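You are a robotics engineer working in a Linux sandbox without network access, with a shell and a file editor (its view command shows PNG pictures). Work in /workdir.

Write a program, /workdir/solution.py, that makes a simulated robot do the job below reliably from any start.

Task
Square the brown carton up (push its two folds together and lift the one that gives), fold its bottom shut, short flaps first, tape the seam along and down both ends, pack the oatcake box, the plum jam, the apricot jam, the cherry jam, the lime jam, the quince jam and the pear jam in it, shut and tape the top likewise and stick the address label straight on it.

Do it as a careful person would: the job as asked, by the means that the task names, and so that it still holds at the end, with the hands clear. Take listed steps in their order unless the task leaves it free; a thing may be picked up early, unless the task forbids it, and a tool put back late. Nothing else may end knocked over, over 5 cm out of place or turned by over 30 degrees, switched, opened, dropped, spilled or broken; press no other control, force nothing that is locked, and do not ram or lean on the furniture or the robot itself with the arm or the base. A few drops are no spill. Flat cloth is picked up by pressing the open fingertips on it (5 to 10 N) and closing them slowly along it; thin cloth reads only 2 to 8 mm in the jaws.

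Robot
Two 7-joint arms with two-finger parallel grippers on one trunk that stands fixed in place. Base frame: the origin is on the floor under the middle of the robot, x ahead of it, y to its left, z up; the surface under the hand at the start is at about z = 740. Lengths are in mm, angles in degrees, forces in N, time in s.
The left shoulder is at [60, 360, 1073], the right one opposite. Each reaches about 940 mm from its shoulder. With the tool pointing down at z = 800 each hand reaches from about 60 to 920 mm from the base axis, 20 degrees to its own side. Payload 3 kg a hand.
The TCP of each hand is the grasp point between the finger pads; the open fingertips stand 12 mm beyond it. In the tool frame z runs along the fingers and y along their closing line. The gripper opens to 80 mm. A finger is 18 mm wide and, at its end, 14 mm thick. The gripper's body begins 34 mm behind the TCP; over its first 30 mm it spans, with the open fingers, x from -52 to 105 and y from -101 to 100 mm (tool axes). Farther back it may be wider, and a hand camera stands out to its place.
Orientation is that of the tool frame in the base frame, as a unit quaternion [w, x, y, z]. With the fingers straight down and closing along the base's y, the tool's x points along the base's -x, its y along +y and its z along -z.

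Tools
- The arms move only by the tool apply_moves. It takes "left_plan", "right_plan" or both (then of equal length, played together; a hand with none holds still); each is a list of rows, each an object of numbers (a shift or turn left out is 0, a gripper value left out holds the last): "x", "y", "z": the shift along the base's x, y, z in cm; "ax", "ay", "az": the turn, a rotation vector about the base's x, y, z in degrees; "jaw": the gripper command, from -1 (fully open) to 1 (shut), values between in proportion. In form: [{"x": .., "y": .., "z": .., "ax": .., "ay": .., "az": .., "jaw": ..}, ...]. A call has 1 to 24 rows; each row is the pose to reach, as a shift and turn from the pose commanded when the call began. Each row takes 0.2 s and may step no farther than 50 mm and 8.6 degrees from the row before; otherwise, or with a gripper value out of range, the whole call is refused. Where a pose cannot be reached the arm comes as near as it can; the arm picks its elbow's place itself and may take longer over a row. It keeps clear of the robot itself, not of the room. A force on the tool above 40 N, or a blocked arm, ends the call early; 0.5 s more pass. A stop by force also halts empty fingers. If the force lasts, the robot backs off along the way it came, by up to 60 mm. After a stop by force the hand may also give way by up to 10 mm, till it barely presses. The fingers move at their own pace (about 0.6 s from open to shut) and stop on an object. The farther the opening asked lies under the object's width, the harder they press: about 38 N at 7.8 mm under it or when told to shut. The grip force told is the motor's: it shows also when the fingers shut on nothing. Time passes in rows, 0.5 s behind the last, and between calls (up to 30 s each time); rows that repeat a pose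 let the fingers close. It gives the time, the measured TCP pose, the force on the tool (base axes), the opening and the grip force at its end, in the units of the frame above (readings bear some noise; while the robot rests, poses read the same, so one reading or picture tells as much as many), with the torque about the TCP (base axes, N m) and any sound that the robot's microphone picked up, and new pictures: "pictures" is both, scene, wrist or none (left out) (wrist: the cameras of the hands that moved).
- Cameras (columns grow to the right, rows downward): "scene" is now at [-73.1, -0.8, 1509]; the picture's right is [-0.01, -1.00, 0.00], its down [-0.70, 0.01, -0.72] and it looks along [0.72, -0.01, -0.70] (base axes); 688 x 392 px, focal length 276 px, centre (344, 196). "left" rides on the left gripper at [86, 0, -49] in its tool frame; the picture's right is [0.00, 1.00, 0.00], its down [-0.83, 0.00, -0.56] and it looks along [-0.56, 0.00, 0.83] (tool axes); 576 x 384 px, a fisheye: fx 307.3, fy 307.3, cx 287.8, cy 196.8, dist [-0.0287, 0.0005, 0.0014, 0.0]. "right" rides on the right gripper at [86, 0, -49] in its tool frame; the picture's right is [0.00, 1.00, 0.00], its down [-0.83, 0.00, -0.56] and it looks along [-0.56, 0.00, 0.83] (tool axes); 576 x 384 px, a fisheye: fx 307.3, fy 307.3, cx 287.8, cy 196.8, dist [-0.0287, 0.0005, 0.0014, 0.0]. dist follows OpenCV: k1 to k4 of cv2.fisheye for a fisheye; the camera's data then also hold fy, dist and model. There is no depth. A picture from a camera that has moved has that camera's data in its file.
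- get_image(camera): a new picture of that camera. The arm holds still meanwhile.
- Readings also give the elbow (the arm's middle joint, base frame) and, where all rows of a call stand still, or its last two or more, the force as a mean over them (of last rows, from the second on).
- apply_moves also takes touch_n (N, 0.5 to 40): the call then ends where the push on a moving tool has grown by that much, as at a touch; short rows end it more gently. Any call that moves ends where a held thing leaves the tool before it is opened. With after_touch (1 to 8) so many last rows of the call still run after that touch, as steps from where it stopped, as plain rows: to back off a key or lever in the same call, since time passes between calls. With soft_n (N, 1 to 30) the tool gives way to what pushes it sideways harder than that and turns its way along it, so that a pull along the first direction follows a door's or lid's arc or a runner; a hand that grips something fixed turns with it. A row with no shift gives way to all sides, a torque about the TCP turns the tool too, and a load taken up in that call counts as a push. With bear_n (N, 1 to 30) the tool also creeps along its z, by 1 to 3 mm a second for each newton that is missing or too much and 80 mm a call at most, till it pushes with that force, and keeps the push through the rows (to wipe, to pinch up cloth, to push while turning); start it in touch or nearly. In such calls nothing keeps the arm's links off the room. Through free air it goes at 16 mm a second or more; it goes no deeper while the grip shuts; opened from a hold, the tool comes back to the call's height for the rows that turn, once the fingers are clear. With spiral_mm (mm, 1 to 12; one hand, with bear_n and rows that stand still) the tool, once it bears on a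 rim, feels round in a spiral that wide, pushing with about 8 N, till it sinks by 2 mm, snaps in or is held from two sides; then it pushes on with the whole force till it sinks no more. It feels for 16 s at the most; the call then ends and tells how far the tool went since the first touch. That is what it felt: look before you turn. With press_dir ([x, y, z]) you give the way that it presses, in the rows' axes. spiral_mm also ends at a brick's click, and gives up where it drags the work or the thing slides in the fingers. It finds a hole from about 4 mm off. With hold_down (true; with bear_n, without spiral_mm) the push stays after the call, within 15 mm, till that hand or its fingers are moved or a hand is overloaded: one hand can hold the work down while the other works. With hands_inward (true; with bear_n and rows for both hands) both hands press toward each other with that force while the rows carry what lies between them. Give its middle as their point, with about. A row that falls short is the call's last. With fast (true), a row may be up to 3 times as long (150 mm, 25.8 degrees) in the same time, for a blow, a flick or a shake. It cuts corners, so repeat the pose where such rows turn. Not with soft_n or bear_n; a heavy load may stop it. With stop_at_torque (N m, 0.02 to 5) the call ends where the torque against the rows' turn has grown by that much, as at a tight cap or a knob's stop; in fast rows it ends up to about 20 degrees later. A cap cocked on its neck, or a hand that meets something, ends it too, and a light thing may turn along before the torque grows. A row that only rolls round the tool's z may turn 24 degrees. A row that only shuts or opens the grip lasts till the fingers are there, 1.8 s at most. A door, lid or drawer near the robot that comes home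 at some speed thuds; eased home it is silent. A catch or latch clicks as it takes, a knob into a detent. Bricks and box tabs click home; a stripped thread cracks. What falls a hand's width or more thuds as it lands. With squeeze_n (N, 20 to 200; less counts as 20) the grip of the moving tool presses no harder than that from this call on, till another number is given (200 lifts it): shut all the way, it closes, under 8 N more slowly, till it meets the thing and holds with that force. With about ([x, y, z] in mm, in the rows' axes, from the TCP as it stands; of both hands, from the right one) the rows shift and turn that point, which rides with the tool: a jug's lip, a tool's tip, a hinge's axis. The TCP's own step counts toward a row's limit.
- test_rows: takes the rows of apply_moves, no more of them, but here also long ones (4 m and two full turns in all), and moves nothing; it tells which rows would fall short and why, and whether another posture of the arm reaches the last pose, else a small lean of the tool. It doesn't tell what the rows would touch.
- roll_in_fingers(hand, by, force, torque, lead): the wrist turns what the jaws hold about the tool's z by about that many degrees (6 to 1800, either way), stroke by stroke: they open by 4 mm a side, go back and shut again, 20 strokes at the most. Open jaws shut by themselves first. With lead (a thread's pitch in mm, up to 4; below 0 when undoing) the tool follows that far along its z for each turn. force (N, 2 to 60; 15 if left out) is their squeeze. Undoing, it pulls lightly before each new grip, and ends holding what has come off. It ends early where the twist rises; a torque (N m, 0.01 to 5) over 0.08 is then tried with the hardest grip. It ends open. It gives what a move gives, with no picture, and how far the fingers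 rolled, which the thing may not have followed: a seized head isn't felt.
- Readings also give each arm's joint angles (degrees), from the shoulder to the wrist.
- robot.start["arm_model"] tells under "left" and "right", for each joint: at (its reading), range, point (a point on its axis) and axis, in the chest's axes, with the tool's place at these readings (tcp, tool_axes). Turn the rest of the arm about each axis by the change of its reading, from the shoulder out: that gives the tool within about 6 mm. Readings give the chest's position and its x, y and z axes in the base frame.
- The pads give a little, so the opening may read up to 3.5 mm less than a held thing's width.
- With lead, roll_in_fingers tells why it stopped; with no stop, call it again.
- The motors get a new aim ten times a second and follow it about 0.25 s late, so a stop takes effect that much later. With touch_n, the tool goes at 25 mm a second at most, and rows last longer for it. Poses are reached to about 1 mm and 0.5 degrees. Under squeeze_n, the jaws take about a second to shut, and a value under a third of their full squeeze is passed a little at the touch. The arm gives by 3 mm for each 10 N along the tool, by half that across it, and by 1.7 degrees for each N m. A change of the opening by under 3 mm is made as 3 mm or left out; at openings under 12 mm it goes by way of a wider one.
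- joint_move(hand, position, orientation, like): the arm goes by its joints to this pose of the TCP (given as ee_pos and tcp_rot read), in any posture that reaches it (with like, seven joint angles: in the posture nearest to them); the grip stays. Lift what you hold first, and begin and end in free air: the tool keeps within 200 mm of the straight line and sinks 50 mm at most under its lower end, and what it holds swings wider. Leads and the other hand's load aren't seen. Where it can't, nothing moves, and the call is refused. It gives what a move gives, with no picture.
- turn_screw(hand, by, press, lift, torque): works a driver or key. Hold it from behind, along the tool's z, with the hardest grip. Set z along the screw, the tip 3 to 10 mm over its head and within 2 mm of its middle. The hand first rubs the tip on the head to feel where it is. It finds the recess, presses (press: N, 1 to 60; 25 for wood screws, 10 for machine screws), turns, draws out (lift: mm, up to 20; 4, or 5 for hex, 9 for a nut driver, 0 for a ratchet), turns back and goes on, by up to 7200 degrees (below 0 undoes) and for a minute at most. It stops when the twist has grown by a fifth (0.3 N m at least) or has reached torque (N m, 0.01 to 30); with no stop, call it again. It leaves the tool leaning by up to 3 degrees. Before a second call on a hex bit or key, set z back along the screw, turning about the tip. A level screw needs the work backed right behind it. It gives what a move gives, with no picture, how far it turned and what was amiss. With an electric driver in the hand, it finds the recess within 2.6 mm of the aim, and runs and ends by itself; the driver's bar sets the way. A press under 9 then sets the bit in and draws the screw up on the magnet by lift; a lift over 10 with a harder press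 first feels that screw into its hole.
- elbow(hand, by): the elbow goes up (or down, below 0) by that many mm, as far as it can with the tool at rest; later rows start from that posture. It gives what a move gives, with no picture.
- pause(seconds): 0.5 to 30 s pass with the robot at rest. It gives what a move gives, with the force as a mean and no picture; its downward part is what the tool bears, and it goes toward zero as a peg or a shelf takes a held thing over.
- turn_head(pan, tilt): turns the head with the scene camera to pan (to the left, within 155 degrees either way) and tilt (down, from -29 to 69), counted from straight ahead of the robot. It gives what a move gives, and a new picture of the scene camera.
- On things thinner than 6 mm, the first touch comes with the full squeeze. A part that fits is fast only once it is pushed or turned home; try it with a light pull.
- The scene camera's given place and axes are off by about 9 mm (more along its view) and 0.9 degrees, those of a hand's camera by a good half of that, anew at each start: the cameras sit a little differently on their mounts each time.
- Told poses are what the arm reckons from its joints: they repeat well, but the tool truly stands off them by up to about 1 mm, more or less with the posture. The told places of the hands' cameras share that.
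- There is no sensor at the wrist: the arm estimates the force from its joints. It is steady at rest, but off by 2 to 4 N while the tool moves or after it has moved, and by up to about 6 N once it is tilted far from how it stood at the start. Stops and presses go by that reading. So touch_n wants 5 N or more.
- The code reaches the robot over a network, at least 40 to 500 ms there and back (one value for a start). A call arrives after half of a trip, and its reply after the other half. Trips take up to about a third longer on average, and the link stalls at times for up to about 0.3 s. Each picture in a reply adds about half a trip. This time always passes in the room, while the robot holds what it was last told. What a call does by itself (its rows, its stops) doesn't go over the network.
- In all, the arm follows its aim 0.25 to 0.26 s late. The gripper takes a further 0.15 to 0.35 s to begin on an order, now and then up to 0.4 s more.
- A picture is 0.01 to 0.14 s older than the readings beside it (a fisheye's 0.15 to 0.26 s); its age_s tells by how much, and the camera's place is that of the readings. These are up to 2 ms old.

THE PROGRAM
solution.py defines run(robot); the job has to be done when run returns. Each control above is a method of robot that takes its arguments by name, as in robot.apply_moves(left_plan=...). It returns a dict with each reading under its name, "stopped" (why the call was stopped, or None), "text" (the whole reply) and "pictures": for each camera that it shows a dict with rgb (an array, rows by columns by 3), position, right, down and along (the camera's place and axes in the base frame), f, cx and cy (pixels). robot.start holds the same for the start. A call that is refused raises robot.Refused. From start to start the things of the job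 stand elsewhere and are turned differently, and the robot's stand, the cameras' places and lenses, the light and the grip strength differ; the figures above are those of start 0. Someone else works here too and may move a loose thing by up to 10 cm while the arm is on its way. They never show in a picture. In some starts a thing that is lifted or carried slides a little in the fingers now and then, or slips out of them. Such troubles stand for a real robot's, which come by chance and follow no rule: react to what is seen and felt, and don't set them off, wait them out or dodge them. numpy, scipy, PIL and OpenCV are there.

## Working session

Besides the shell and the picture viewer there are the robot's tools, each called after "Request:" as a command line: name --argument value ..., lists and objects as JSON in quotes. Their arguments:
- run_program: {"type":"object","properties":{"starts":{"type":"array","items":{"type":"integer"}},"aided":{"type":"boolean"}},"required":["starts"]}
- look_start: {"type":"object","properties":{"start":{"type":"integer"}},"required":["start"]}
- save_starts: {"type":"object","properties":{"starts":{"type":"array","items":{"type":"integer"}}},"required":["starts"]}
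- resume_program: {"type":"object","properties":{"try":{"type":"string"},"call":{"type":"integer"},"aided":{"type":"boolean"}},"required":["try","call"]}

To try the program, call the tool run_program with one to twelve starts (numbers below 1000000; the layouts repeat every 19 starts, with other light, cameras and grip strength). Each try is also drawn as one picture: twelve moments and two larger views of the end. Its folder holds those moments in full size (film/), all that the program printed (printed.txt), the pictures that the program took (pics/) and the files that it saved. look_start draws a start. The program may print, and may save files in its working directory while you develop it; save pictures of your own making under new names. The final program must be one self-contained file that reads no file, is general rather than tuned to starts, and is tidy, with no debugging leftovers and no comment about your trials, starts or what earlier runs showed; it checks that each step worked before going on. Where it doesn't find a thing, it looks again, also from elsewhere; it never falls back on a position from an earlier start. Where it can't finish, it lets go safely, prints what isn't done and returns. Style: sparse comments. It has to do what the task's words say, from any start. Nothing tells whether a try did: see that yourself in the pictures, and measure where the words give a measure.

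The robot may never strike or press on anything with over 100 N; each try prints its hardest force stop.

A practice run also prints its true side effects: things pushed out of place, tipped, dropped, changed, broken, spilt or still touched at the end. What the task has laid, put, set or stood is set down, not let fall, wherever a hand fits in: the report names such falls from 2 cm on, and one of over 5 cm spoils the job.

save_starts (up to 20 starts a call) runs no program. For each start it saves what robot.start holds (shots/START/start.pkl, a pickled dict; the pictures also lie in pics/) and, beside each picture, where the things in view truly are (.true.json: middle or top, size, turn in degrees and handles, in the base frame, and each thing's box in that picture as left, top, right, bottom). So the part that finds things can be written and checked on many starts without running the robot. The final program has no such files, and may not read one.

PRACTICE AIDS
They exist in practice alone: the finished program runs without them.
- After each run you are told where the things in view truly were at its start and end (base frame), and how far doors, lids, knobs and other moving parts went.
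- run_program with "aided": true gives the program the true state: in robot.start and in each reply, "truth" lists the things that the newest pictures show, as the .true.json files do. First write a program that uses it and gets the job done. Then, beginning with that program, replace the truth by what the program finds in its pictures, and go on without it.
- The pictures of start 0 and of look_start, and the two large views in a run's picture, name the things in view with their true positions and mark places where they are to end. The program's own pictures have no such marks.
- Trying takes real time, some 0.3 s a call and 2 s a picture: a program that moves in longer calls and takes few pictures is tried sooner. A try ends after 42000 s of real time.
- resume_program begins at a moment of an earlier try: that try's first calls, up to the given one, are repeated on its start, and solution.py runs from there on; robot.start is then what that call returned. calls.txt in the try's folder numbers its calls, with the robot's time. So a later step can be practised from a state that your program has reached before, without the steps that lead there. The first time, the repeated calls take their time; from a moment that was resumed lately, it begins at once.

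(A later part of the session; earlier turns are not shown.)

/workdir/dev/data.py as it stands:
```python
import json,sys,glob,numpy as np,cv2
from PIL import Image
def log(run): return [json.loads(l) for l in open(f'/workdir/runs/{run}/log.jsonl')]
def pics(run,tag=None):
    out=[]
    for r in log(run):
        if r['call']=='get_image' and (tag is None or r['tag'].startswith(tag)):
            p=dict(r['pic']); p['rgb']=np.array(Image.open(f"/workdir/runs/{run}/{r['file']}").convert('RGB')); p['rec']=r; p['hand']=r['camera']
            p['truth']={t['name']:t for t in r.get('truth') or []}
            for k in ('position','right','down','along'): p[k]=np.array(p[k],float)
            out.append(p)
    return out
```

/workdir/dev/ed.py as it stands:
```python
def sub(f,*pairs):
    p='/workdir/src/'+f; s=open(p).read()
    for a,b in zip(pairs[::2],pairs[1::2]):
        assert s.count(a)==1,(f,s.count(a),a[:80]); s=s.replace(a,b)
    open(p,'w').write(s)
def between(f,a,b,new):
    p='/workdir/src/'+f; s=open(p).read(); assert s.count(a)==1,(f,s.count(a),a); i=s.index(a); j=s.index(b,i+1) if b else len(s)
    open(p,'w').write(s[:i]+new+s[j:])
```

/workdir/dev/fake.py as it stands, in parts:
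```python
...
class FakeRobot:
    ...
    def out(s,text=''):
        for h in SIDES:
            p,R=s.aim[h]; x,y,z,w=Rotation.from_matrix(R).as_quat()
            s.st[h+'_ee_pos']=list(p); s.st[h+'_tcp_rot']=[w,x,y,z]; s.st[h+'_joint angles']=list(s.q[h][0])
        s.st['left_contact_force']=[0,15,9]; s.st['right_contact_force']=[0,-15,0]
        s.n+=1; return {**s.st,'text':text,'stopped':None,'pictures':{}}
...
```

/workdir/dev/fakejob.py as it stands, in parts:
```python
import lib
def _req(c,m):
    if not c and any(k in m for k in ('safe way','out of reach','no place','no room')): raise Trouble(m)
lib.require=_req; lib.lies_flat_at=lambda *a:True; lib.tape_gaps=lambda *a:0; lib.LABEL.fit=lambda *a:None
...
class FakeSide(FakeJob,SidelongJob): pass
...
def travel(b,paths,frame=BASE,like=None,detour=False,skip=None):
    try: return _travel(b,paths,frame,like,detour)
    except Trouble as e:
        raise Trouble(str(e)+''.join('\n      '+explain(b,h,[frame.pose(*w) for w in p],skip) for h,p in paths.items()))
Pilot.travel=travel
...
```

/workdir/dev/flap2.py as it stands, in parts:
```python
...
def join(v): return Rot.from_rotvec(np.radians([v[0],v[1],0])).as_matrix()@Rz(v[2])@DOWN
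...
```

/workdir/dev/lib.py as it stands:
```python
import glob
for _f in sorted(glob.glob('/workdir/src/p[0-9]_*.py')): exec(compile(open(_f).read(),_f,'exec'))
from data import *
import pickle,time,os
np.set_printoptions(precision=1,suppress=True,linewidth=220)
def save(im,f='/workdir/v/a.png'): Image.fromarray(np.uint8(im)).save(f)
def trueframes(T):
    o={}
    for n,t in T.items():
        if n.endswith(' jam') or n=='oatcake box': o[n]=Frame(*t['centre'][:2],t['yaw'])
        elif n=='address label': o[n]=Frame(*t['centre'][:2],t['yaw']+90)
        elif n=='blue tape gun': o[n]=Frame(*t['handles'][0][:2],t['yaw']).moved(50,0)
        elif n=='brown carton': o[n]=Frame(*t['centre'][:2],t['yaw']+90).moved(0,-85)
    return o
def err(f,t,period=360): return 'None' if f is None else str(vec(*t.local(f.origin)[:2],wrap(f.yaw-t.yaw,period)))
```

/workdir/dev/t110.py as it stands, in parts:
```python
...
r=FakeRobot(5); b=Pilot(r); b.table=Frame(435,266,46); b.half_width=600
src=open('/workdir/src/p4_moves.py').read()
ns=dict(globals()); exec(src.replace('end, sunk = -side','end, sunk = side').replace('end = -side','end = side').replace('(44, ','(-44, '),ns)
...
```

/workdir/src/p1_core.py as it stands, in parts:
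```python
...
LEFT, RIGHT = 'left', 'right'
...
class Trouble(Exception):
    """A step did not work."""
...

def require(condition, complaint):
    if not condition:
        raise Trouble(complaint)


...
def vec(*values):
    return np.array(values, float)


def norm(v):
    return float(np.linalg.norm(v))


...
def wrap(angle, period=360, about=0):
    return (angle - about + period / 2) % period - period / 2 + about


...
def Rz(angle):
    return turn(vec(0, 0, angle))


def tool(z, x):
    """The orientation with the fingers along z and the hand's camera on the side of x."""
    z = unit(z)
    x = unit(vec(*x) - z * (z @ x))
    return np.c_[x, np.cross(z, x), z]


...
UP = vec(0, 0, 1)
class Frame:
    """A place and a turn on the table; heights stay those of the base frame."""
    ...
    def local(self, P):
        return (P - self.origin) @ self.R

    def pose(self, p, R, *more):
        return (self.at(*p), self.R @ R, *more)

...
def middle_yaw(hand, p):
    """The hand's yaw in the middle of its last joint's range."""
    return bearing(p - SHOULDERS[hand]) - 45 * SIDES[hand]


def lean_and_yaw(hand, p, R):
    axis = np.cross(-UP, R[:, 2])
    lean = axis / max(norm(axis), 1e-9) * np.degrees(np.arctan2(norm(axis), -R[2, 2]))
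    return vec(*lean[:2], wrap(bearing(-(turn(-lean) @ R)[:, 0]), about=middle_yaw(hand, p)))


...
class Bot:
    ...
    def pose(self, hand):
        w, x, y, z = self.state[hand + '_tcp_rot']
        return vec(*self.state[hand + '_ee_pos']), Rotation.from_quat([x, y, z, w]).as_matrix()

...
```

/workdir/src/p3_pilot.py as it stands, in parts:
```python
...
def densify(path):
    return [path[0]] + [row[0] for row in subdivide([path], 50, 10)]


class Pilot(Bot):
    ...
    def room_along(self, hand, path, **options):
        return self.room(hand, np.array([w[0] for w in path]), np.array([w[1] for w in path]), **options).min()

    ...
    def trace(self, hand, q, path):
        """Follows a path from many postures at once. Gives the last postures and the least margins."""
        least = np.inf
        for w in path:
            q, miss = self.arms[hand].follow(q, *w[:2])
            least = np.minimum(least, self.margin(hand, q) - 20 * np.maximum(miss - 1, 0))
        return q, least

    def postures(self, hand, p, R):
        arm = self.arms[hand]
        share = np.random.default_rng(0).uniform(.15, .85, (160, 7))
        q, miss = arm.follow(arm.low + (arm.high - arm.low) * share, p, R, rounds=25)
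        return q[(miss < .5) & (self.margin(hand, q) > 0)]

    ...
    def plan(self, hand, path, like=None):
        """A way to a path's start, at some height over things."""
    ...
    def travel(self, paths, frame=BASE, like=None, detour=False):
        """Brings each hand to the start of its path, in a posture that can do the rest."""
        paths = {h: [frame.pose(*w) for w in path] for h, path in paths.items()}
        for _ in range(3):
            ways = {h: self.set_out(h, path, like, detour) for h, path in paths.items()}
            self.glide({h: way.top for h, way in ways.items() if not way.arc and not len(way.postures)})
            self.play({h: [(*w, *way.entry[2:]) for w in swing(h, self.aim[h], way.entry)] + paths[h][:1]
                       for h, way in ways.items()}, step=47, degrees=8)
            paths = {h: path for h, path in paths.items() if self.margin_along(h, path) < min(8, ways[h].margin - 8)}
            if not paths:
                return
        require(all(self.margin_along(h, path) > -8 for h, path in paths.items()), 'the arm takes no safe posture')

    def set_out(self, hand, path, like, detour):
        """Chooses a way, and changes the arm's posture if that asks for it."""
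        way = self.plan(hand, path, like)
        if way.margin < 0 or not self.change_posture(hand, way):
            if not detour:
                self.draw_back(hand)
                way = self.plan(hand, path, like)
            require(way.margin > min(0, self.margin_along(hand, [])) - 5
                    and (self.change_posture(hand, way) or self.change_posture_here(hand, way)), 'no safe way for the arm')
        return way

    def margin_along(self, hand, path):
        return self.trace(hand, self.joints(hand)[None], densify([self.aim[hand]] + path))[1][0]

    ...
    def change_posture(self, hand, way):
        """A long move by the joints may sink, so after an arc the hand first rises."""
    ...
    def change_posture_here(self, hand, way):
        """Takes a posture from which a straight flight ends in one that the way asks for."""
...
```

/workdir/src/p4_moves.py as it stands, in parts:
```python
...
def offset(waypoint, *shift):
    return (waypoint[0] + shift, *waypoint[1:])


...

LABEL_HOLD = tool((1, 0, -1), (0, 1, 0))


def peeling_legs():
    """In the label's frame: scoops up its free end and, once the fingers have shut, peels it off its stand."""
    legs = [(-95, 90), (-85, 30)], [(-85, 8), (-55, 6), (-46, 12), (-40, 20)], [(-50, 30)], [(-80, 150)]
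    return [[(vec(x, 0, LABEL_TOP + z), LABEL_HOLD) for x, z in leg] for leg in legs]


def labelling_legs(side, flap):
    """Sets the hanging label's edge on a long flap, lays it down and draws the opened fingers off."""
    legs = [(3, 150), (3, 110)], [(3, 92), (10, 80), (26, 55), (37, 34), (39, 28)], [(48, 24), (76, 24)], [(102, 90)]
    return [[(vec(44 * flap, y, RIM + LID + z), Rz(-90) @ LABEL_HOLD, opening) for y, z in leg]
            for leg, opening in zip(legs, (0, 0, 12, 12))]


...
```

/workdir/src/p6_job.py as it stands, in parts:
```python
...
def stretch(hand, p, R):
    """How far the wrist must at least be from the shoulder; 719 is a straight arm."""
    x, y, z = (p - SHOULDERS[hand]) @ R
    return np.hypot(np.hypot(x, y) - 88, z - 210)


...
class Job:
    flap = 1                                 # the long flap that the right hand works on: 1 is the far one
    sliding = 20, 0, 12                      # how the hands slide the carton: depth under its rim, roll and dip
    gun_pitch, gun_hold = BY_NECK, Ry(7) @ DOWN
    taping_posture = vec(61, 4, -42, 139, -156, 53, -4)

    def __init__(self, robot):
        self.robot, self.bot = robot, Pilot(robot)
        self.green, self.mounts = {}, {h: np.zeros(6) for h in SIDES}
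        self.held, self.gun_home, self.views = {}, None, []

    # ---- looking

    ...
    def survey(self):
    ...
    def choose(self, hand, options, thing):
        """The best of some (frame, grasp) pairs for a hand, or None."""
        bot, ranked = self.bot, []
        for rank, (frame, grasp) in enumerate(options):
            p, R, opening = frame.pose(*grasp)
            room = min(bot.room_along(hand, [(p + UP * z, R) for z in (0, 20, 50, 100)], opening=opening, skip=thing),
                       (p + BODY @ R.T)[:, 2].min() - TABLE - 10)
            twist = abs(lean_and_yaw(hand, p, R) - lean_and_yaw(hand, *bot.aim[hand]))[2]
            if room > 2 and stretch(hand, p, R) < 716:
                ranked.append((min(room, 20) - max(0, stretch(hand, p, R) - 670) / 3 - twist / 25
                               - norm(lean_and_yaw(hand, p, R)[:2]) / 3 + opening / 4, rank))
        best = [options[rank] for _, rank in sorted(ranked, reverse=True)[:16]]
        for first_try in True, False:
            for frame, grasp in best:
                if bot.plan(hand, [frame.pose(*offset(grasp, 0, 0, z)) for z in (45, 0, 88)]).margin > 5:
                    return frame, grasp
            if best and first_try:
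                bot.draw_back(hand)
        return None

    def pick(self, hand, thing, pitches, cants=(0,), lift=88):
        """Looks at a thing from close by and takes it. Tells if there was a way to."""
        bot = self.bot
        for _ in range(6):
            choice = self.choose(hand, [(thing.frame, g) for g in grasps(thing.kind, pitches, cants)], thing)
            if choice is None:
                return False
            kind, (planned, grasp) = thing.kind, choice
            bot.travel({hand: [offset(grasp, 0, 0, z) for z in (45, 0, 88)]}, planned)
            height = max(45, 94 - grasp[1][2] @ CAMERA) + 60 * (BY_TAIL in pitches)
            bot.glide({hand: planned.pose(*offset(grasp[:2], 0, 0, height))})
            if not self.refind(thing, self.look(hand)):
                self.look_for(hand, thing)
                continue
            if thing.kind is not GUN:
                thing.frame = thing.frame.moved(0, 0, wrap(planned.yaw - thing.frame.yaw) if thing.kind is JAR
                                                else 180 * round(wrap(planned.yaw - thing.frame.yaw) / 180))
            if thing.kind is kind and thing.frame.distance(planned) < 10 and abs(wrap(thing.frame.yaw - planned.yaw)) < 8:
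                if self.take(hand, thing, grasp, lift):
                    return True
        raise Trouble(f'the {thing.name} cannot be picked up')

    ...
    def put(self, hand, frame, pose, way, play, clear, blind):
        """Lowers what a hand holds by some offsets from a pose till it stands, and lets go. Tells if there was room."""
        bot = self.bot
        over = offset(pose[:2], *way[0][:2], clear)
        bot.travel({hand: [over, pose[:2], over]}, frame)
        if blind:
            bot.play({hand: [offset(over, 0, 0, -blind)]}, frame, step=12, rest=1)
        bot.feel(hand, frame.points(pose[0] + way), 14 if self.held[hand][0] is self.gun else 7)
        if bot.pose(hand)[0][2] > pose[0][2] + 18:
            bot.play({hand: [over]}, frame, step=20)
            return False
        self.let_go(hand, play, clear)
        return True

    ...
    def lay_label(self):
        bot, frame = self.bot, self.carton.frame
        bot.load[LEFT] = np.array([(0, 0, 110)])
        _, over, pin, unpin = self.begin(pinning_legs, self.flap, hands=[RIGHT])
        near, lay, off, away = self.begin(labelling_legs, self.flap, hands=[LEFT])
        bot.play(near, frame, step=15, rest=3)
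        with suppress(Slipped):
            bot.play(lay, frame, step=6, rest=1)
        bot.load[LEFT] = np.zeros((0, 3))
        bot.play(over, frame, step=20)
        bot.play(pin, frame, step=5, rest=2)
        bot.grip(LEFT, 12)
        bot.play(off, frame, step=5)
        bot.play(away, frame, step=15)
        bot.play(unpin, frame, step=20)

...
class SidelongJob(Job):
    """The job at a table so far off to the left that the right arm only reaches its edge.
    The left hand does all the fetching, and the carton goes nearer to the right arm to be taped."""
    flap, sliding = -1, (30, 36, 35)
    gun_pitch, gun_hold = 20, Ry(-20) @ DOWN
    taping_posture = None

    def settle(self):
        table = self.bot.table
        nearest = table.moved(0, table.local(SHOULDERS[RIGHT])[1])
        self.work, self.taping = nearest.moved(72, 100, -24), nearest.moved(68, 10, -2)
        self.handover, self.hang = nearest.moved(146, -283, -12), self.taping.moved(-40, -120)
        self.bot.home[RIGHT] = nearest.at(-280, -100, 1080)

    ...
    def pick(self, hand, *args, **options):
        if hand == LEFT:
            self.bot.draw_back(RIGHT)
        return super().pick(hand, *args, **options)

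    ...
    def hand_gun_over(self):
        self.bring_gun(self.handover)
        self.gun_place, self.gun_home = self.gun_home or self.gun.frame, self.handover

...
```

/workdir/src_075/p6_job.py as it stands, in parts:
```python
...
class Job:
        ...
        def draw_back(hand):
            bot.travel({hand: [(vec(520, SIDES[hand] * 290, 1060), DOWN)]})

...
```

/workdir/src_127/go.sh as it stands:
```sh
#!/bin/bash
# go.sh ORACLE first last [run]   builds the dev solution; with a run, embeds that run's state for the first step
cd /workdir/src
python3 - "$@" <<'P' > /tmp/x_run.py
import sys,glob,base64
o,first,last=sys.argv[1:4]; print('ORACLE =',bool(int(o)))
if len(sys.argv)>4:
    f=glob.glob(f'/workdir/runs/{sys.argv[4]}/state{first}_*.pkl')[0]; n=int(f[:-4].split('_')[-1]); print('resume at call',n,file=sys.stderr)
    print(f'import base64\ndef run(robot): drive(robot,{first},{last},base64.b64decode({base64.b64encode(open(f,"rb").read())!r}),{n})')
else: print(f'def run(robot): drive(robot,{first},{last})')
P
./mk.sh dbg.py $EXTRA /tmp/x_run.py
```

View /workdir/runs/129_start24/film.png

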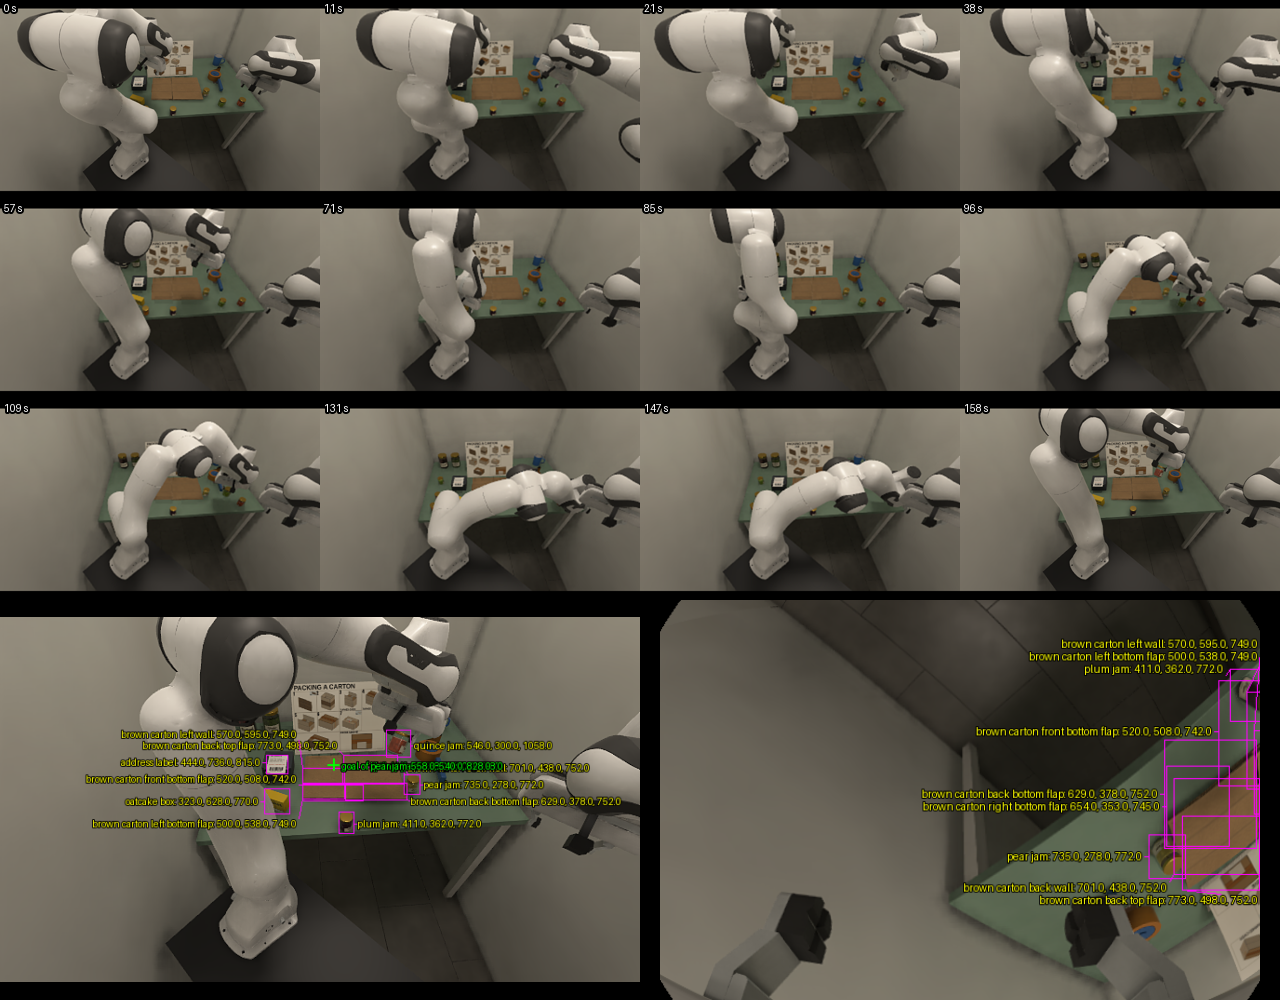

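```bash
cd /workdir/dev; cat t119.py; cat > t123.py <<'E'
from fake import *
r=FakeRobot(5); job=FakeSide(r); r.job=job; job.n=5; job.survey(); b=job.bot
_c=FakeSide.choose
def choose(s,hand,options,thing):
    c=_c(s,hand,options,thing)
    if hand in s.held:
        print(thing.name,'held pitch',lean_and_yaw(hand,*s.held[hand][1][:2]).round(),'n',len(options),'chosen',c and (b.table.local(c[0].origin)[:2].round(),round(c[0].yaw)))
        seen={}
        for f,g in options:
            p,R,o=f.pose(*g); k=tuple(b.table.local(f.origin)[:2].round())
            room=min(b.room_along(hand,[(p+UP*z,R) for z in (0,20,50,100)],opening=o,skip=thing),99)
            if room>2 and stretch(hand,p,R)<716:
                w=b.plan(hand,[f.pose(*offset(g,0,0,z)) for z in (45,0,88)])
                seen.setdefault(k,[]).append('y%d:s%d r%d m%d/%d'%(lean_and_yaw(hand,p,R)[2]-middle_yaw(hand,p),stretch(hand,p,R),room,w.margin,max(-99,w.plain)))
        for k,v in seen.items(): print('   ',k,*v)
    return c
FakeSide.choose=choose
job.hand_gun_over()
E
time OMP_NUM_THREADS=1 python3 t123.py
```

```text
from fake import *
r=FakeRobot(5); job=FakeSide(r); r.job=job; job.n=5; job.survey(); b=job.bot; T=b.table
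def plot(P=None):
    xs,ys=np.arange(560,-300,-1.5),np.arange(660,-660,-1.5); L=np.dstack([*np.meshgrid(xs,ys,indexing='ij'),np.full((len(xs),len(ys)),TABLE)]); G=T.points(L)
    im=np.full(G.shape,255,np.uint8); im[(L[...,0]>0)&(abs(L[...,1])<600)]=(200,230,200)
    for t in b.things: im[t.gap(G)<=0]={JAR:(200,150,0),BOX:(255,255,0),GUN:(0,0,255),LABEL:(0,0,0),FLAT:(170,120,80)}[t.kind]
    for h,d in ((LEFT,280),(LEFT,340),(LEFT,780),(RIGHT,800)): im[abs(np.linalg.norm((G-SHOULDERS[h])[...,:2],axis=2)-d)<1.5]=(0,150,0)
    for p in [] if P is None else T.local(P): cv2.circle(im,(int((660-p[1])/1.5),int((560-p[0])/1.5)),1,(255,0,0),-1)
    return im
ims=[]
mr=job.make_room
def spy(z):
    n=getattr(job,'puts',0); a=plot(z)
    try: mr(z)
    finally:
        if getattr(job,'puts',0)>n or sys.exc_info()[0]: ims.append(np.hstack([a,plot(z)]))
job.make_room=spy
try:
    for n,s in job.steps()[1:9]: s()
except Exception as e: print(e)
save(np.vstack(ims))
apricot jam held pitch [-3. 20. 10.] n 108 chosen (array([ 83., 480.]), 375)
    (np.float64(107.0), np.float64(216.0)) y72:s339 r19 m25/25 y102:s317 r19 m25/25 y132:s285 r20 m25/25 y162:s254 r19 m22/22 y-167:s233 r18 m16/-47 y-137:s226 r18 m-108/-99 y-107:s231 r22 m23/-99 y-77:s250 r30 m17/-99 y-47:s280 r32 m25/25 y-17:s312 r34 m25/25 y12:s337 r20 m25/25 y42:s347 r16 m25/25
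    (np.float64(107.0), np.float64(444.0)) y35:s350 r15 m26/9 y65:s347 r15 m26/6 y95:s327 r21 m25/6 y125:s297 r12 m23/6 y155:s265 r17 m23/6 y-174:s240 r33 m18/6 y-144:s231 r27 m0/0 y-114:s233 r22 m19/-99 y-84:s248 r26 m15/6 y-54:s276 r16 m22/6 y-24:s309 r12 m25/8 y5:s336 r18 m26/11
    (np.float64(83.0), np.float64(480.0)) y28:s340 r22 m26/6 y58:s341 r16 m17/6 y88:s325 r21 m0/0 y118:s297 r19 m-3/-3 y148:s264 r22 m13/6 y178:s237 r17 m15/6 y-151:s224 r32 m-4/-33 y-121:s224 r32 m24/-99 y-91:s236 r35 m9/-12 y-61:s261 r21 m18/6 y-31:s294 r29 m24/6 y-1:s323 r23 m25/6
    (np.float64(71.0), np.float64(516.0)) y-127:s230 r15 m-1/-21 y-97:s239 r19 m3/1 y-67:s262 r20 m15/6 y-37:s294 r25 m18/6
    (np.float64(107.0), np.float64(504.0)) y86:s358 r11 m-24/-24 y-153:s254 r8 m1/-99 y-123:s253 r20 m0/-91 y-93:s264 r15 m24/8 y-63:s290 r15 m22/6 y-33:s323 r15 m25/6 y-3:s353 r11 m25/6
    (np.float64(287.0), np.float64(456.0)) y40:s525 r10 m22/22 y70:s519 r23 m19/10 y100:s495 r20 m17/9 y130:s462 r18 m17/20 y160:s428 r20 m31/19 y-169:s404 r18 m24/-26 y-139:s395 r10 m27/27 y-109:s400 r10 m25/25 y-79:s420 r7 m24/24 y-49:s452 r8 m25/25 y-19:s487 r11 m25/25 y10:s514 r10 m25/25
lime jam held pitch [ 0. -0. 20.] n 108 chosen (array([383., 480.]), 375)
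    (np.float64(107.0), np.float64(216.0)) y82:s274 r28 m29/29 y112:s274 r30 m29/29 y142:s274 r32 m29/29 y172:s274 r36 m11/-99 y-157:s274 r19 m21/18 y-127:s274 r19 m21/21 y-97:s274 r28 m29/29 y-67:s274 r30 m29/29 y-37:s274 r32 m29/29 y-7:s274 r36 m29/29 y22:s274 r19 m29/29 y52:s274 r19 m29/29
    (np.float64(323.0), np.float64(444.0)) y52:s483 r10 m32/32 y82:s483 r20 m32/32 y112:s483 r32 m32/32 y142:s483 r30 m32/32 y172:s483 r14 m18/0 y-157:s483 r9 m25/-9 y-127:s483 r10 m25/25 y-97:s483 r20 m31/31 y-67:s483 r27 m31/31 y-37:s483 r26 m31/31 y-7:s483 r14 m31/31 y22:s483 r9 m32/32
    (np.float64(287.0), np.float64(456.0)) y50:s451 r19 m32/32 y80:s451 r20 m32/32 y110:s451 r20 m32/32 y140:s451 r27 m32/32 y170:s451 r26 m15/-21 y-159:s451 r18 m25/-7 y-129:s451 r19 m23/23 y-99:s451 r20 m32/32 y-69:s451 r20 m31/31 y-39:s451 r27 m31/31 y-9:s451 r26 m31/31 y20:s451 r18 m32/32
    (np.float64(359.0), np.float64(444.0)) y53:s518 r13 m32/32 y83:s518 r23 m32/32 y113:s518 r36 m32/32 y143:s518 r23 m32/32 y173:s518 r17 m17/0 y-156:s518 r11 m25/-11 y-126:s518 r13 m30/30 y-96:s518 r23 m32/32 y-66:s518 r28 m31/31 y-36:s518 r23 m31/31 y-6:s518 r17 m31/31 y23:s518 r11 m32/32
    (np.float64(395.0), np.float64(444.0)) y54:s553 r18 m32/32 y84:s553 r36 m32/32 y114:s553 r36 m32/32 y144:s553 r22 m32/32 y174:s553 r20 m15/0 y-155:s553 r14 m24/9 y-125:s553 r18 m23/23 y-95:s553 r28 m32/32 y-65:s553 r31 m31/31 y-35:s553 r22 m31/31 y-5:s553 r20 m31/31 y24:s553 r14 m32/32
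    (np.float64(311.0), np.float64(480.0)) y48:s480 r20 m32/32 y78:s480 r30 m32/32 y108:s480 r31 m32/32 y138:s480 r31 m32/32 y168:s480 r27 m25/0 y-161:s480 r20 m20/5 y-131:s480 r20 m22/-4 y-101:s480 r30 m22/0 y-71:s480 r24 m22/6 y-41:s480 r25 m22/22 y-11:s480 r27 m26/26 y18:s480 r20 m29/29
    (np.float64(347.0), np.float64(480.0)) y49:s514 r20 m30/30 y79:s514 r36 m32/32 y109:s514 r40 m32/32 y139:s514 r41 m32/32 y169:s514 r21 m23/0 y-160:s514 r20 m21/0 y-130:s514 r20 m18/5 y-100:s514 r36 m22/0 y-70:s514 r24 m22/4 y-40:s514 r25 m21/9 y-10:s514 r21 m22/22 y19:s514 r20 m26/26
    (np.float64(287.0), np.float64(504.0)) y45:s464 r6 m16/11 y75:s464 r26 m19/19 y105:s464 r25 m20/20 y135:s464 r21 m21/21 y165:s464 r16 m28/0 y-164:s464 r5 m4/-7 y-134:s464 r6 m17/-3 y-104:s464 r12 m16/0 y-14:s464 r16 m17/0 y15:s464 r5 m16/5
    (np.float64(383.0), np.float64(480.0)) y50:s549 r21 m27/27 y80:s549 r42 m31/31 y110:s549 r42 m32/32 y140:s549 r42 m32/32 y170:s549 r22 m21/0 y-159:s549 r20 m22/-1 y-129:s549 r21 m21/2 y-99:s549 r36 m22/0 y-69:s549 r24 m21/3 y-39:s549 r25 m22/8 y-9:s549 r22 m19/19 y20:s549 r20 m23/23
quince jam held pitch [  5. -30.  10.] n 108 chosen (array([107., 216.]), 45)
    (np.float64(107.0), np.float64(216.0)) y72:s223 r21 m27/-99 y102:s246 r15 m16/-99 y132:s290 r13 m17/-99 y162:s337 r32 m34/-99 y-167:s372 r19 m35/35 y-137:s386 r15 m59/59 y-107:s376 r17 m43/86 y-77:s344 r12 m41/70 y-17:s252 r5 m30/6 y12:s225 r15 m34/-97 y42:s221 r17 m34/-96
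    (np.float64(287.0), np.float64(456.0)) y70:s385 r3 m30/30 y-169:s548 r3 m27/27 y-79:s521 r14 m-12/-12 y-49:s472 r14 m-17/-17 y-19:s423 r12 m9/9
    (np.float64(287.0), np.float64(492.0)) y97:s416 r2 m29/29 y157:s512 r2 m16/0
    (np.float64(275.0), np.float64(528.0)) y93:s413 r12 m29/29 y123:s455 r6 m26/32 y153:s506 r4 m20/0
    (np.float64(251.0), np.float64(552.0)) y119:s438 r15 m31/34
    (np.float64(299.0), np.float64(552.0)) y91:s442 r14 m23/18 y121:s483 r14 m27/27
    (np.float64(335.0), np.float64(552.0)) y93:s475 r14 m20/20
    (np.float64(263.0), np.float64(432.0)) y42:s352 r3 m35/-99 y-77:s490 r2 m12/12 y-47:s441 r14 m6/6
real	0m37.479s
user	0m37.338s
sys	0m0.088s
```

```bash
cd /workdir/dev; cat ed.py; cat > e.py <<'E'
from ed import *
sub('p1_core.py','''def require(condition, complaint):
    if not condition:
        raise Trouble(complaint)
''','''class NoWay(Trouble):
    """An arm cannot get to a pose safely."""


def require(condition, complaint, trouble=Trouble):
    if not condition:
        raise trouble(complaint)
''')
sub('p3_pilot.py',"'the arm takes no safe posture')","'the arm takes no safe posture', NoWay)",
"""            require(way.margin > min(0, self.margin_along(hand, [])) - 5
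                    and (self.change_posture(hand, way) or self.change_posture_here(hand, way)), 'no safe way for the arm')
""","""            require(way.margin > min(0, self.margin_along(hand, [])) - 5
                    and (self.change_posture(hand, way) or self.change_posture_here(hand, way)), 'no safe way for the arm', NoWay)
""")
sub('p6_job.py',"""            if room > 2 and stretch(hand, p, R) < 716:
                ranked.append((min(room, 20) - max(0, stretch(hand, p, R) - 670) / 3 - twist / 25
""","""            if room > 2 and (reach := stretch(hand, p, R)) < 716:
                ranked.append((min(room, 20) - max(0, reach - 670, 330 - reach) / 3 - twist / 25
""","""            bot.travel({hand: [offset(grasp, 0, 0, z) for z in (45, 0, 88)]}, planned)
""","""            try:
                bot.travel({hand: [offset(grasp, 0, 0, z) for z in (45, 0, 88)]}, planned)
            except NoWay:
                return False
""","""        bot.travel({hand: [over, pose[:2], over]}, frame)
""","""        try:
            bot.travel({hand: [over, pose[:2], over]}, frame)
        except NoWay:
            return False
""")
E
python3 e.py; sed -i 's/^def _req(c,m):/def _req(c,m,t=Trouble):/; s/: raise Trouble(m)$/: raise t(m)/' fakejob.py; sed -i 's/raise Trouble(str(e)+/raise type(e)(str(e)+/' fakejob.py;  time V=1 A=1 N=40 OMP_NUM_THREADS=1 python3 fake.py 5 2>&1 | tail -80
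```

```text
def sub(f,*pairs):
    p='/workdir/src/'+f; s=open(p).read()
    for a,b in zip(pairs[::2],pairs[1::2]):
        assert s.count(a)==1,(f,s.count(a),a[:80]); s=s.replace(a,b)
    open(p,'w').write(s)
def between(f,a,b,new):
    p='/workdir/src/'+f; s=open(p).read(); assert s.count(a)==1,(f,s.count(a),a); i=s.index(a); j=s.index(b,i+1) if b else len(s)
    open(p,'w').write(s[:i]+new+s[j:])
5: t=1666 calls=630 jm=22 moved=8 longJM 654 left hand_gun_over:852>bring_gun:860>make_room:428>stand_aside:420>put_on_table:302>put:274>travel:143
    longJM 696 left hand_gun_over:852>bring_gun:861>drag_gun:460>pick:835>pick:237>travel:143
    longJM 706 left turn_round:873>make_room:428>stand_aside:420>put_on_table:302>put:274>travel:143
    longJM 369 left pack:710>stow:724>put:274>travel:143
    longJM 439 left stick_label:773>lay_label:757>travel:143>travel:143
l arc stand_at:108 15->20 [  2. -46. -16. 161. -13.  65.  -4.] 15
l JM  stand_at:108 -14->40 [ -6. -39. -31. 148. -32.  73. -63.] [ -69.  -22.   25.  150.   11.   43. -177.]
l arc stand_aside:420>put_on_table:302>put:274 12->28 [-73.   0.  41. 150.  -1.  72.  -1.] [-54.  10. -10. 137. -12.  74. -12.]
l JM  stand_aside:420>put_on_table:302>put:274 0->44 [ 32.  52. -10.  76. -21.  30.  54.] [  69.  -32.  -88.  148.  -56.   74. -191.]
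l JM  bring_gun:860>make_room:431>stand_at:108 -10->14 [  69.  -29.  -87.  148.  -54.   72. -192.] [  58.   88. -122.  150.   61.  104.  -51.]
l JM  g_gun:861>drag_gun:460>pick:835>pick:237 -57->32 [  58.   88. -122.  150.   61.  104.  -51.] [ 46.  74. -56.  66.  42.  43.  35.]
l arc om:428>stand_aside:420>pick:835>pick:237 -30->41 [ 45.  56. -45.  61.  37.  76. -15.] 15
l JM  stand_aside:420>put_on_table:302>put:274 -7->16 [ 150.  -45. -136.   94.  -37.   56.   88.] [-64.  11.   1. 130.  -0.  38.  12.]
r arc tumble:570 46->46 [ -5.  29.  48.  99. -13.  53. -45.] 29
r arc e:623>align:618>inspect:195>stand_at:108 12->23 [ 5. 62. 37. 48. 31. 74. 43.] 29
l arc :889>tape:624>run_tape:658>get_ready:648 -26->52 [ -0. -32.  -8. 148.   8.  56. -59.] 29
r arc :889>tape:624>run_tape:658>get_ready:649 -182->5 [ 16.  59.  15.  66. -15.  37.  -0.] [ -23.   41.   70.   92. -101.   11. -116.]
l arc tape:889>tape:624>run_tape:660 52->52 [  6. -13. -12. 147. 107.  54.  43.] 29
r arc tumble:570 0->41 [-15.  57.  74.  79. -43.  75. -56.] [ -19.   68.   69.   89.   25.   47. -106.]
l arc pack:710>stow:724>put:274 16->26 [-33.  37. -26.  95.  18.  58. -10.] [-58.  -8.  61. 133.  -8.  46.  28.]
l arc 710>stow:715>fetch:445>pick:835>pick:237 6->38 [-61. -19.  40. 141.  15.  55. -11.] [-66.  -2.  -5. 161.  -4.  26. -13.]
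l JM  pack:710>stow:724>put:274 17->37 [-21.  47.  13.  76.  -9.  65.  18.] [  70.   -1.  -56.  126.   16.   58. -155.]
l arc pack:710>stow:724>put:274 -21->8 [ -7.  30. -56. 122.  22.  52. -52.] [  -8.   -9.   21.  134.    8.   40. -151.]
r arc e:623>align:618>inspect:195>stand_at:108 12->22 [ 5. 67. 36. 51. 32. 70. 37.] 29
l arc :889>tape:624>run_tape:658>get_ready:648 -306->40 [-36. -30.  27. 153.  33.  51. -79.] 29
r arc :889>tape:624>run_tape:658>get_ready:649 -170->5 [ 17.  59.  14.  66. -13.  36.  -1.] [ -26.   49.   79.   93. -105.   18. -119.]
l arc tape:889>tape:624>run_tape:660 -44->28 [-33. -14.  25. 147. 110.  62.  46.] [ 14.   0.  -3. 141.  47.  22. -78.]
r arc >return_gun:479>put_on_table:302>put:274 0->34 [ -20.   66.   81.   88. -126.   28. -124.] [ -8.  79.  66.  62. -75.  55.  19.]
r arc n_gun:481>drag_gun:460>pick:835>pick:237 11->40 [ -8.  79.  66.  62. -75.  55.  19.] [-19.  60.  51.  93. -74.  30.  34.]
l JM  stick_label:771>peel_label:737 -111->0 [  -7.  -15.  -18.  141.   12.   54. -100.] [  56.   32.  -90.  154.  139.   28. -205.]
l JM  stick_label:773>lay_label:757 -5->-5 [  72.   25. -108.  152.  126.   18. -198.] [  61.  -19.  -57.  149.   52.   33. -199.]
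l JM  stick_label:773>lay_label:757>travel:143 -69->19 [  72.   25. -108.  152.  126.   18. -198.] [ 85. -27. -70. 125. -28.  67.  28.]
l arc stand_at:108 0->54 [ 19.  51. -22.  60.  18.  72.  -7.] [-22. -39. -19. 156. -13.  62.  14.]
real	1m8.733s
user	1m8.342s
sys	0m0.376s
```

```bash
cd /workdir/dev; cat > e.py <<'E'
from ed import *
between('p6_job.py',"        best = [options[rank] for _, rank in sorted(ranked","    def pick(self, hand, thing","""        for first_try in True, False:
            found = []
            for merit, rank in sorted(ranked, reverse=True)[:16]:
                if found and merit <= max(found)[0]:
                    break
                frame, grasp = options[rank]
                way = bot.plan(hand, [frame.pose(*offset(grasp, 0, 0, z)) for z in (45, 0, 88)])
                if way.margin > 5:
                    found.append((merit - 15 * (way.plain < 12), rank))
            if found:
                return options[max(found)[1]]
            if ranked and first_try:
                bot.draw_back(hand)
        return None

""")
E
python3 e.py; time V=1 A=1 N=40 OMP_NUM_THREADS=1 python3 fake.py 5 2>&1 | tail -80
```

```text
5: t=1672 calls=630 jm=21 moved=8 longJM 369 left pack:716>stow:730>put:280>travel:143
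    longJM 439 left stick_label:779>lay_label:763>travel:143>travel:143
l arc stand_at:108 15->20 [  2. -46. -16. 161. -13.  65.  -4.] 15
l JM  stand_at:108 -14->40 [ -6. -39. -31. 148. -32.  73. -63.] [ -69.  -22.   25.  150.   11.   43. -177.]
l arc stand_aside:426>put_on_table:308>put:280 12->28 [-73.   0.  41. 150.  -1.  72.  -1.] [-54.  10. -10. 137. -12.  74. -12.]
l JM  bring_gun:866>make_room:437>stand_at:108 -57->44 [ -67.    2.   35.  145.   11.   62. -165.] [-41. -37.  -0. 156.  -0.  60.   3.]
l arc stand_aside:426>put_on_table:308>put:280 6->27 [-25.  42.  38.  95. -30.  54.  84.] [-84.  11.  26. 133.  -8.  38. -38.]
l JM  urn_round:879>make_room:437>stand_at:108 -33->40 [-84.  13.  26. 133. -10.  35. -36.] [-37. -37.  -5. 156.  -3.  60.   6.]
r arc tumble:576 46->46 [ -5.  29.  48.  99. -13.  53. -45.] 29
l JM  e:629>align:624>inspect:195>stand_at:108 32->33 [ 51. -34. -49. 150. 144.   4. -36.] [ -0. -33.  -9. 148.   8.  56. -59.]
r arc e:629>align:624>inspect:195>stand_at:108 12->23 [ 5. 62. 37. 48. 31. 74. 43.] 29
l arc :895>tape:630>run_tape:664>get_ready:654 -26->52 [ -0. -33.  -9. 148.   8.  56. -59.] 29
r arc :895>tape:630>run_tape:664>get_ready:655 -182->5 [ 16.  59.  15.  66. -15.  37.  -0.] [ -23.   41.   70.   92. -101.   11. -116.]
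l arc tape:895>tape:630>run_tape:666 52->52 [  6. -13. -13. 147. 107.  54.  43.] 29
r arc tumble:576 0->41 [-15.  57.  74.  79. -43.  75. -56.] [ -19.   68.   69.   89.   25.   47. -106.]
l arc pack:716>stow:730>put:280 16->26 [-32.  37. -26.  95.  18.  58. -10.] [-58.  -8.  61. 133.  -8.  46.  28.]
l arc 716>stow:721>fetch:451>pick:841>pick:243 12->33 [-61. -19.  40. 141.  15.  55. -11.] [-66.  -2.  -5. 163. -15.  23. -53.]
l JM  pack:716>stow:730>put:280 15->35 [-25.  47.  19.  76. -14.  65.  20.] [  70.   -1.  -56.  126.   16.   58. -155.]
l arc pack:716>stow:730>put:280 -13->8 [ -4.  28. -58. 124.  39.  56.  17.] 29
l JM  shut:602>inspect:195>stand_at:108 -8->41 [ 47. -16. -62. 143.  -3.  43.   9.] [ 39. -30. -60. 141. -14.  56. -80.]
l arc e:629>align:624>inspect:195>stand_at:108 45->45 [ 52. -20. -54. 155. 142.  23. -33.] 29
r arc e:629>align:624>inspect:195>stand_at:108 12->22 [ 5. 67. 36. 51. 32. 70. 37.] 29
l arc :895>tape:630>run_tape:664>get_ready:654 -26->60 [ 16. -30. -26. 155.  -2.  44. -54.] 29
r arc :895>tape:630>run_tape:664>get_ready:655 -170->5 [ 17.  59.  14.  66. -13.  36.  -1.] [ -26.   49.   79.   93. -105.   18. -119.]
l arc tape:895>tape:630>run_tape:666 23->33 [ 28. -15. -33. 146. 105.  49.  42.] 29
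r arc >return_gun:485>put_on_table:308>put:280 0->34 [ -20.   66.   81.   88. -126.   28. -124.] [ -8.  79.  66.  62. -75.  55.  19.]
r arc n_gun:487>drag_gun:466>pick:841>pick:243 11->40 [ -8.  79.  66.  62. -75.  55.  19.] [-19.  60.  51.  93. -74.  30.  34.]
l JM  stick_label:777>peel_label:743 -74->0 [ 19. -19. -42. 141.   1.  54. -92.] [  56.   32.  -90.  154.  139.   28. -205.]
l JM  stick_label:779>lay_label:763 -5->-5 [  72.   25. -108.  152.  126.   18. -198.] [  61.  -19.  -57.  149.   52.   33. -199.]
l JM  stick_label:779>lay_label:763>travel:143 -69->19 [  72.   25. -108.  152.  126.   18. -198.] [ 85. -27. -70. 125. -28.  67.  28.]
l arc stand_at:108 0->54 [ 19.  51. -22.  60.  18.  72.  -7.] [-22. -39. -19. 156. -13.  62.  14.]
real	1m10.449s
user	1m10.052s
sys	0m0.361s
```

```bash
cd /workdir/dev; cat > t124.py <<'E'
from fake import *
import lib
r=FakeRobot(5); job=FakeSide(r); r.job=job; job.n=5; job.survey(); b=job.bot
b.things=[job.label]
def best(hand,path,n=6):
    path=densify(path); Q=b.postures(hand,*path[0][:2])
    if not len(Q): return -99
    q,M=b.trace(hand,Q,path); o=np.argsort(-M); out=[]
    for i in o:
        if all(norm(Q[i]-Q[j])>60 for j in out): out.append(i)
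    return ''.join(f'\n     {M[i]:.0f} {Q[i].round()} -> {q[i].round()}' for i in out[:n])
job.label.frame=Frame(job.label.frame.x,job.label.frame.y,wrap(job.label.frame.yaw,180,b.table.yaw))
for s in 1,-1:
    lib.LABEL_HOLD=tool((1,0,-1),(0,s,0))
    print(s,'peel',best(LEFT,[job.label.frame.pose(*w) for w in sum(peeling_legs(),[])]))
    for f in job.work,job.taping:
      for flap in 1,-1:
        print(s,'lay',round(f.yaw),flap,best(LEFT,[f.pose(*w) for w in sum(labelling_legs(1,flap),[])],3))
E
time OMP_NUM_THREADS=1 python3 t124.py
```

```text
1 peel 
     25 [-120.  -63.   94.  159.  135.   48. -178.] -> [-116.  -59.   83.  157.  122.   46. -172.]
     20 [  64.   89.  -81.  162.  140.   66. -159.] -> [  62.   90.  -93.  161.  128.   69. -156.]
     0 [  56.   32.  -90.  154.  139.   28. -205.] -> [  74.   23. -109.  152.  127.   17. -200.]
     -26 [  38.  -19.  -92.  148. -164.   13.   51.] -> [  18.  -16.  -73.  145. -152.    4.   41.]
     -379 [  69.    2. -112.  148.  163.   13.  105.] -> [ 124.    7. -164.  145.  153.    3.  118.]
1 lay 21 1 
     47 [  94.  -33.  -93.  136.   20.   29. -180.] -> [  87.  -37. -100.  139.   18.   31. -191.]
     40 [ -87.   42.   87.  137.    3.   27. -168.] -> [ -96.   46.   81.  140.   -0.   30. -179.]
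     0 [ -54.    6.   52.  132.   59.   46. -205.] -> [ -84.   22.   72.  137.   41.   38. -208.]
1 lay 21 -1 
     38 [  76.  -35.  -74.  152.   21.   22. -178.] -> [  68.  -37.  -84.  156.   19.   26. -192.]
     14 [-102.   41.  102.  153.    7.   21. -168.] -> [-112.   44.   93.  156.    3.   25. -181.]
     -43 [  51.  -15.  -47.  148.   57.   37. -203.] -> [  66.  -28.  -79.  154.   35.   30. -204.]
1 lay 43 1 
     71 [ 110.  -42. -105.  134.  -34.    6. -115.] -> [  96.  -46. -107.  145.  -42.    1. -120.]
     70 [ -70.   39.   75.  135.  -25.    5. -122.] -> [ -84.   44.   74.  147.  -33.   -0. -128.]
     70 [ -65.   29.   77.  134.   26.    5. -161.] -> [ -83.   38.   82.  148.   20.   -1. -170.]
1 lay 43 -1 
     75 [-75.  54.  82. 137. -85.  16. -69.] -> [ -81.   40.   70.  145. -101.   -5.  -59.]
     72 [ 107.  -46. -100.  137.  -78.    8.  -72.] -> [ 103.  -36. -113.  141. -114.   -9.  -43.]
     40 [124. -39. -96. 119. 134. -20.  93.] -> [104. -38. -89. 138. 126. -10.  96.]
-1 peel 
     36 [-122.  -45.   92.  157.  136.   37.  -12.] -> [-113.  -38.   78.  155.  122.   28.   -6.]
     34 [ 56.  31. -90. 154. 140.  27. -26.] -> [  75.   21. -111.  151.  128.   15.  -23.]
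     30 [ 61.  74. -84. 161. 137.  56.  10.] -> [ 62.  73. -95. 159. 124.  56.  15.]
     0 [-115.  -96.  101.  163.  142.   70.   26.] -> [-118.  -98.   89.  162.  131.   75.   28.]
     -26 [  38.  -19.  -92.  148. -164.   13. -129.] -> [  18.  -16.  -73.  145. -152.    4. -139.]
     -34 [-144.   26.   86.  150. -154.   15. -145.] -> [-161.   17.  106.  145. -149.    4. -143.]
-1 lay 21 1 
     121 [ 51.   6. -55. 131.  67.  53. -29.] -> [ 42.  15. -59. 134.  71.  63. -44.]
     119 [  9.   4. -12. 131.  63.  50. -28.] -> [  3.   8. -17. 134.  64.  55. -41.]
     117 [-33.   4.  31. 132.  61.  48. -26.] -> [-40.   8.  26. 135.  59.  50. -39.]
-1 lay 21 -1 
     72 [-44. -13.  44. 146.  73.  53. -31.] -> [-53.  -6.  40. 150.  68.  54. -45.]
     70 [  2.  -9.   0. 147.  67.  45. -28.] -> [ -5.  -5.  -8. 151.  65.  50. -43.]
     68 [ 49. -14. -46. 148.  58.  37. -23.] -> [ 48. -10. -60. 151.  58.  43. -39.]
-1 lay 43 1 
     104 [ 41.   9. -32. 128.  82.  30. -16.] -> [ 36.   6. -35. 139.  90.  34. -35.]
     104 [ -1.   8.  11. 128.  77.  25. -15.] -> [ -8.   5.  10. 139.  88.  30. -34.]
     92 [-42.  13.  54. 129.  68.  18. -11.] -> [-64.  12.  67. 140.  82.  21. -33.]
-1 lay 43 -1 
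     75 [ 58.   1. -38. 137.  88.  20. -18.] -> [ 55.  -4. -43. 149. 100.  22. -40.]
     75 [  8.   1.  12. 137.  87.  19. -17.] -> [  3.  -3.   8. 149. 101.  25. -39.]
     74 [-36.   2.  56. 137.  87.  18. -17.] -> [-45.  -6.  56. 149. 102.  29. -38.]
real	0m1.488s
user	0m1.410s
sys	0m0.072s
```

```bash
cd /workdir/dev; cat > e.py <<'E'
from ed import *
sub('p4_moves.py',"""LABEL_HOLD = tool((1, 0, -1), (0, 1, 0))


def peeling_legs():""","def peeling_legs(hold):","LABEL_TOP + z), LABEL_HOLD)","LABEL_TOP + z), hold)","def labelling_legs(side, flap):","def labelling_legs(side, flap, hold):","Rz(-90) @ LABEL_HOLD","Rz(-90) @ hold")
sub('p6_job.py',"peeling_legs()","peeling_legs(self.label_hold)","labelling_legs, self.flap,","labelling_legs, self.flap, self.label_hold,",
"    taping_posture = vec(61,","    label_hold = tool((1, 0, -1), (0, 1, 0))\n    taping_posture = vec(61,",
"    taping_posture = None","    label_hold = tool((1, 0, -1), (0, -1, 0))\n    taping_posture = None")
E
python3 e.py; time V=1 A=1 N=40 OMP_NUM_THREADS=1 python3 fake.py 5 2>&1 | grep -v "^r " | tail -8; cd ../src; ./go.sh 0 1 99 129_start24
```

```text
5: t=1651 calls=624 jm=19 moved=8 longJM 369 left pack:717>stow:731>put:281>travel:143
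    arms -11 seg37 bring_gun:869>drag_gun:467>pick:843>pick:248
    arms -4 seg37 bring_gun:869>drag_gun:467>pick:843>pick:256>take:263
    longJM 609 left stand_at:109>travel:143
real	1m29.235s
user	1m25.941s
sys	0m0.651s
resume at call 20
```

```bash
cd /workdir/src; sed -n 100,112p p6_job.py; sed -n 858,872p p6_job.py
```

```text
    def stand_at(self, posts, frame):
        """Brings hands to poses to look from, or as near as the walls and their reach allow."""
        bot, paths = self.bot, {}
        for hand, post in posts.items():
            p, R = frame.pose(*post)
            x, y, z = bot.table.local(p)
            out = bot.table.at(x, np.clip(y, 180 - bot.half_width, bot.half_width - 180), z) - SHOULDERS[hand]
            places = [SHOULDERS[hand] + out * (share, share, 1) for share in np.linspace(1, .5, 51) * max(1, 340 / norm(out[:2]))]
            paths[hand] = [(min(places, key=lambda p: max(690, stretch(hand, p, R))), R, 80)]
        bot.travel(paths)

    def survey(self):
        bot = self.bot

    def hand_gun_over(self):
        self.bring_gun(self.handover)
        self.gun_place, self.gun_home = self.gun_home or self.gun.frame, self.handover

    def bring_gun(self, place):
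        for _ in range(4):
            self.look_for(LEFT, self.gun)
            if self.gun.frame.moved(45, 0).distance(place.moved(45, 0)) < 25:
                return
            self.make_room(np.concatenate(np.linspace(gun_floor(self.gun.frame), gun_floor(place), 8)))
            self.drag_gun(LEFT, lambda _: place)
        raise Trouble('the tape gun does not come along')

    def turn_round(self):
```

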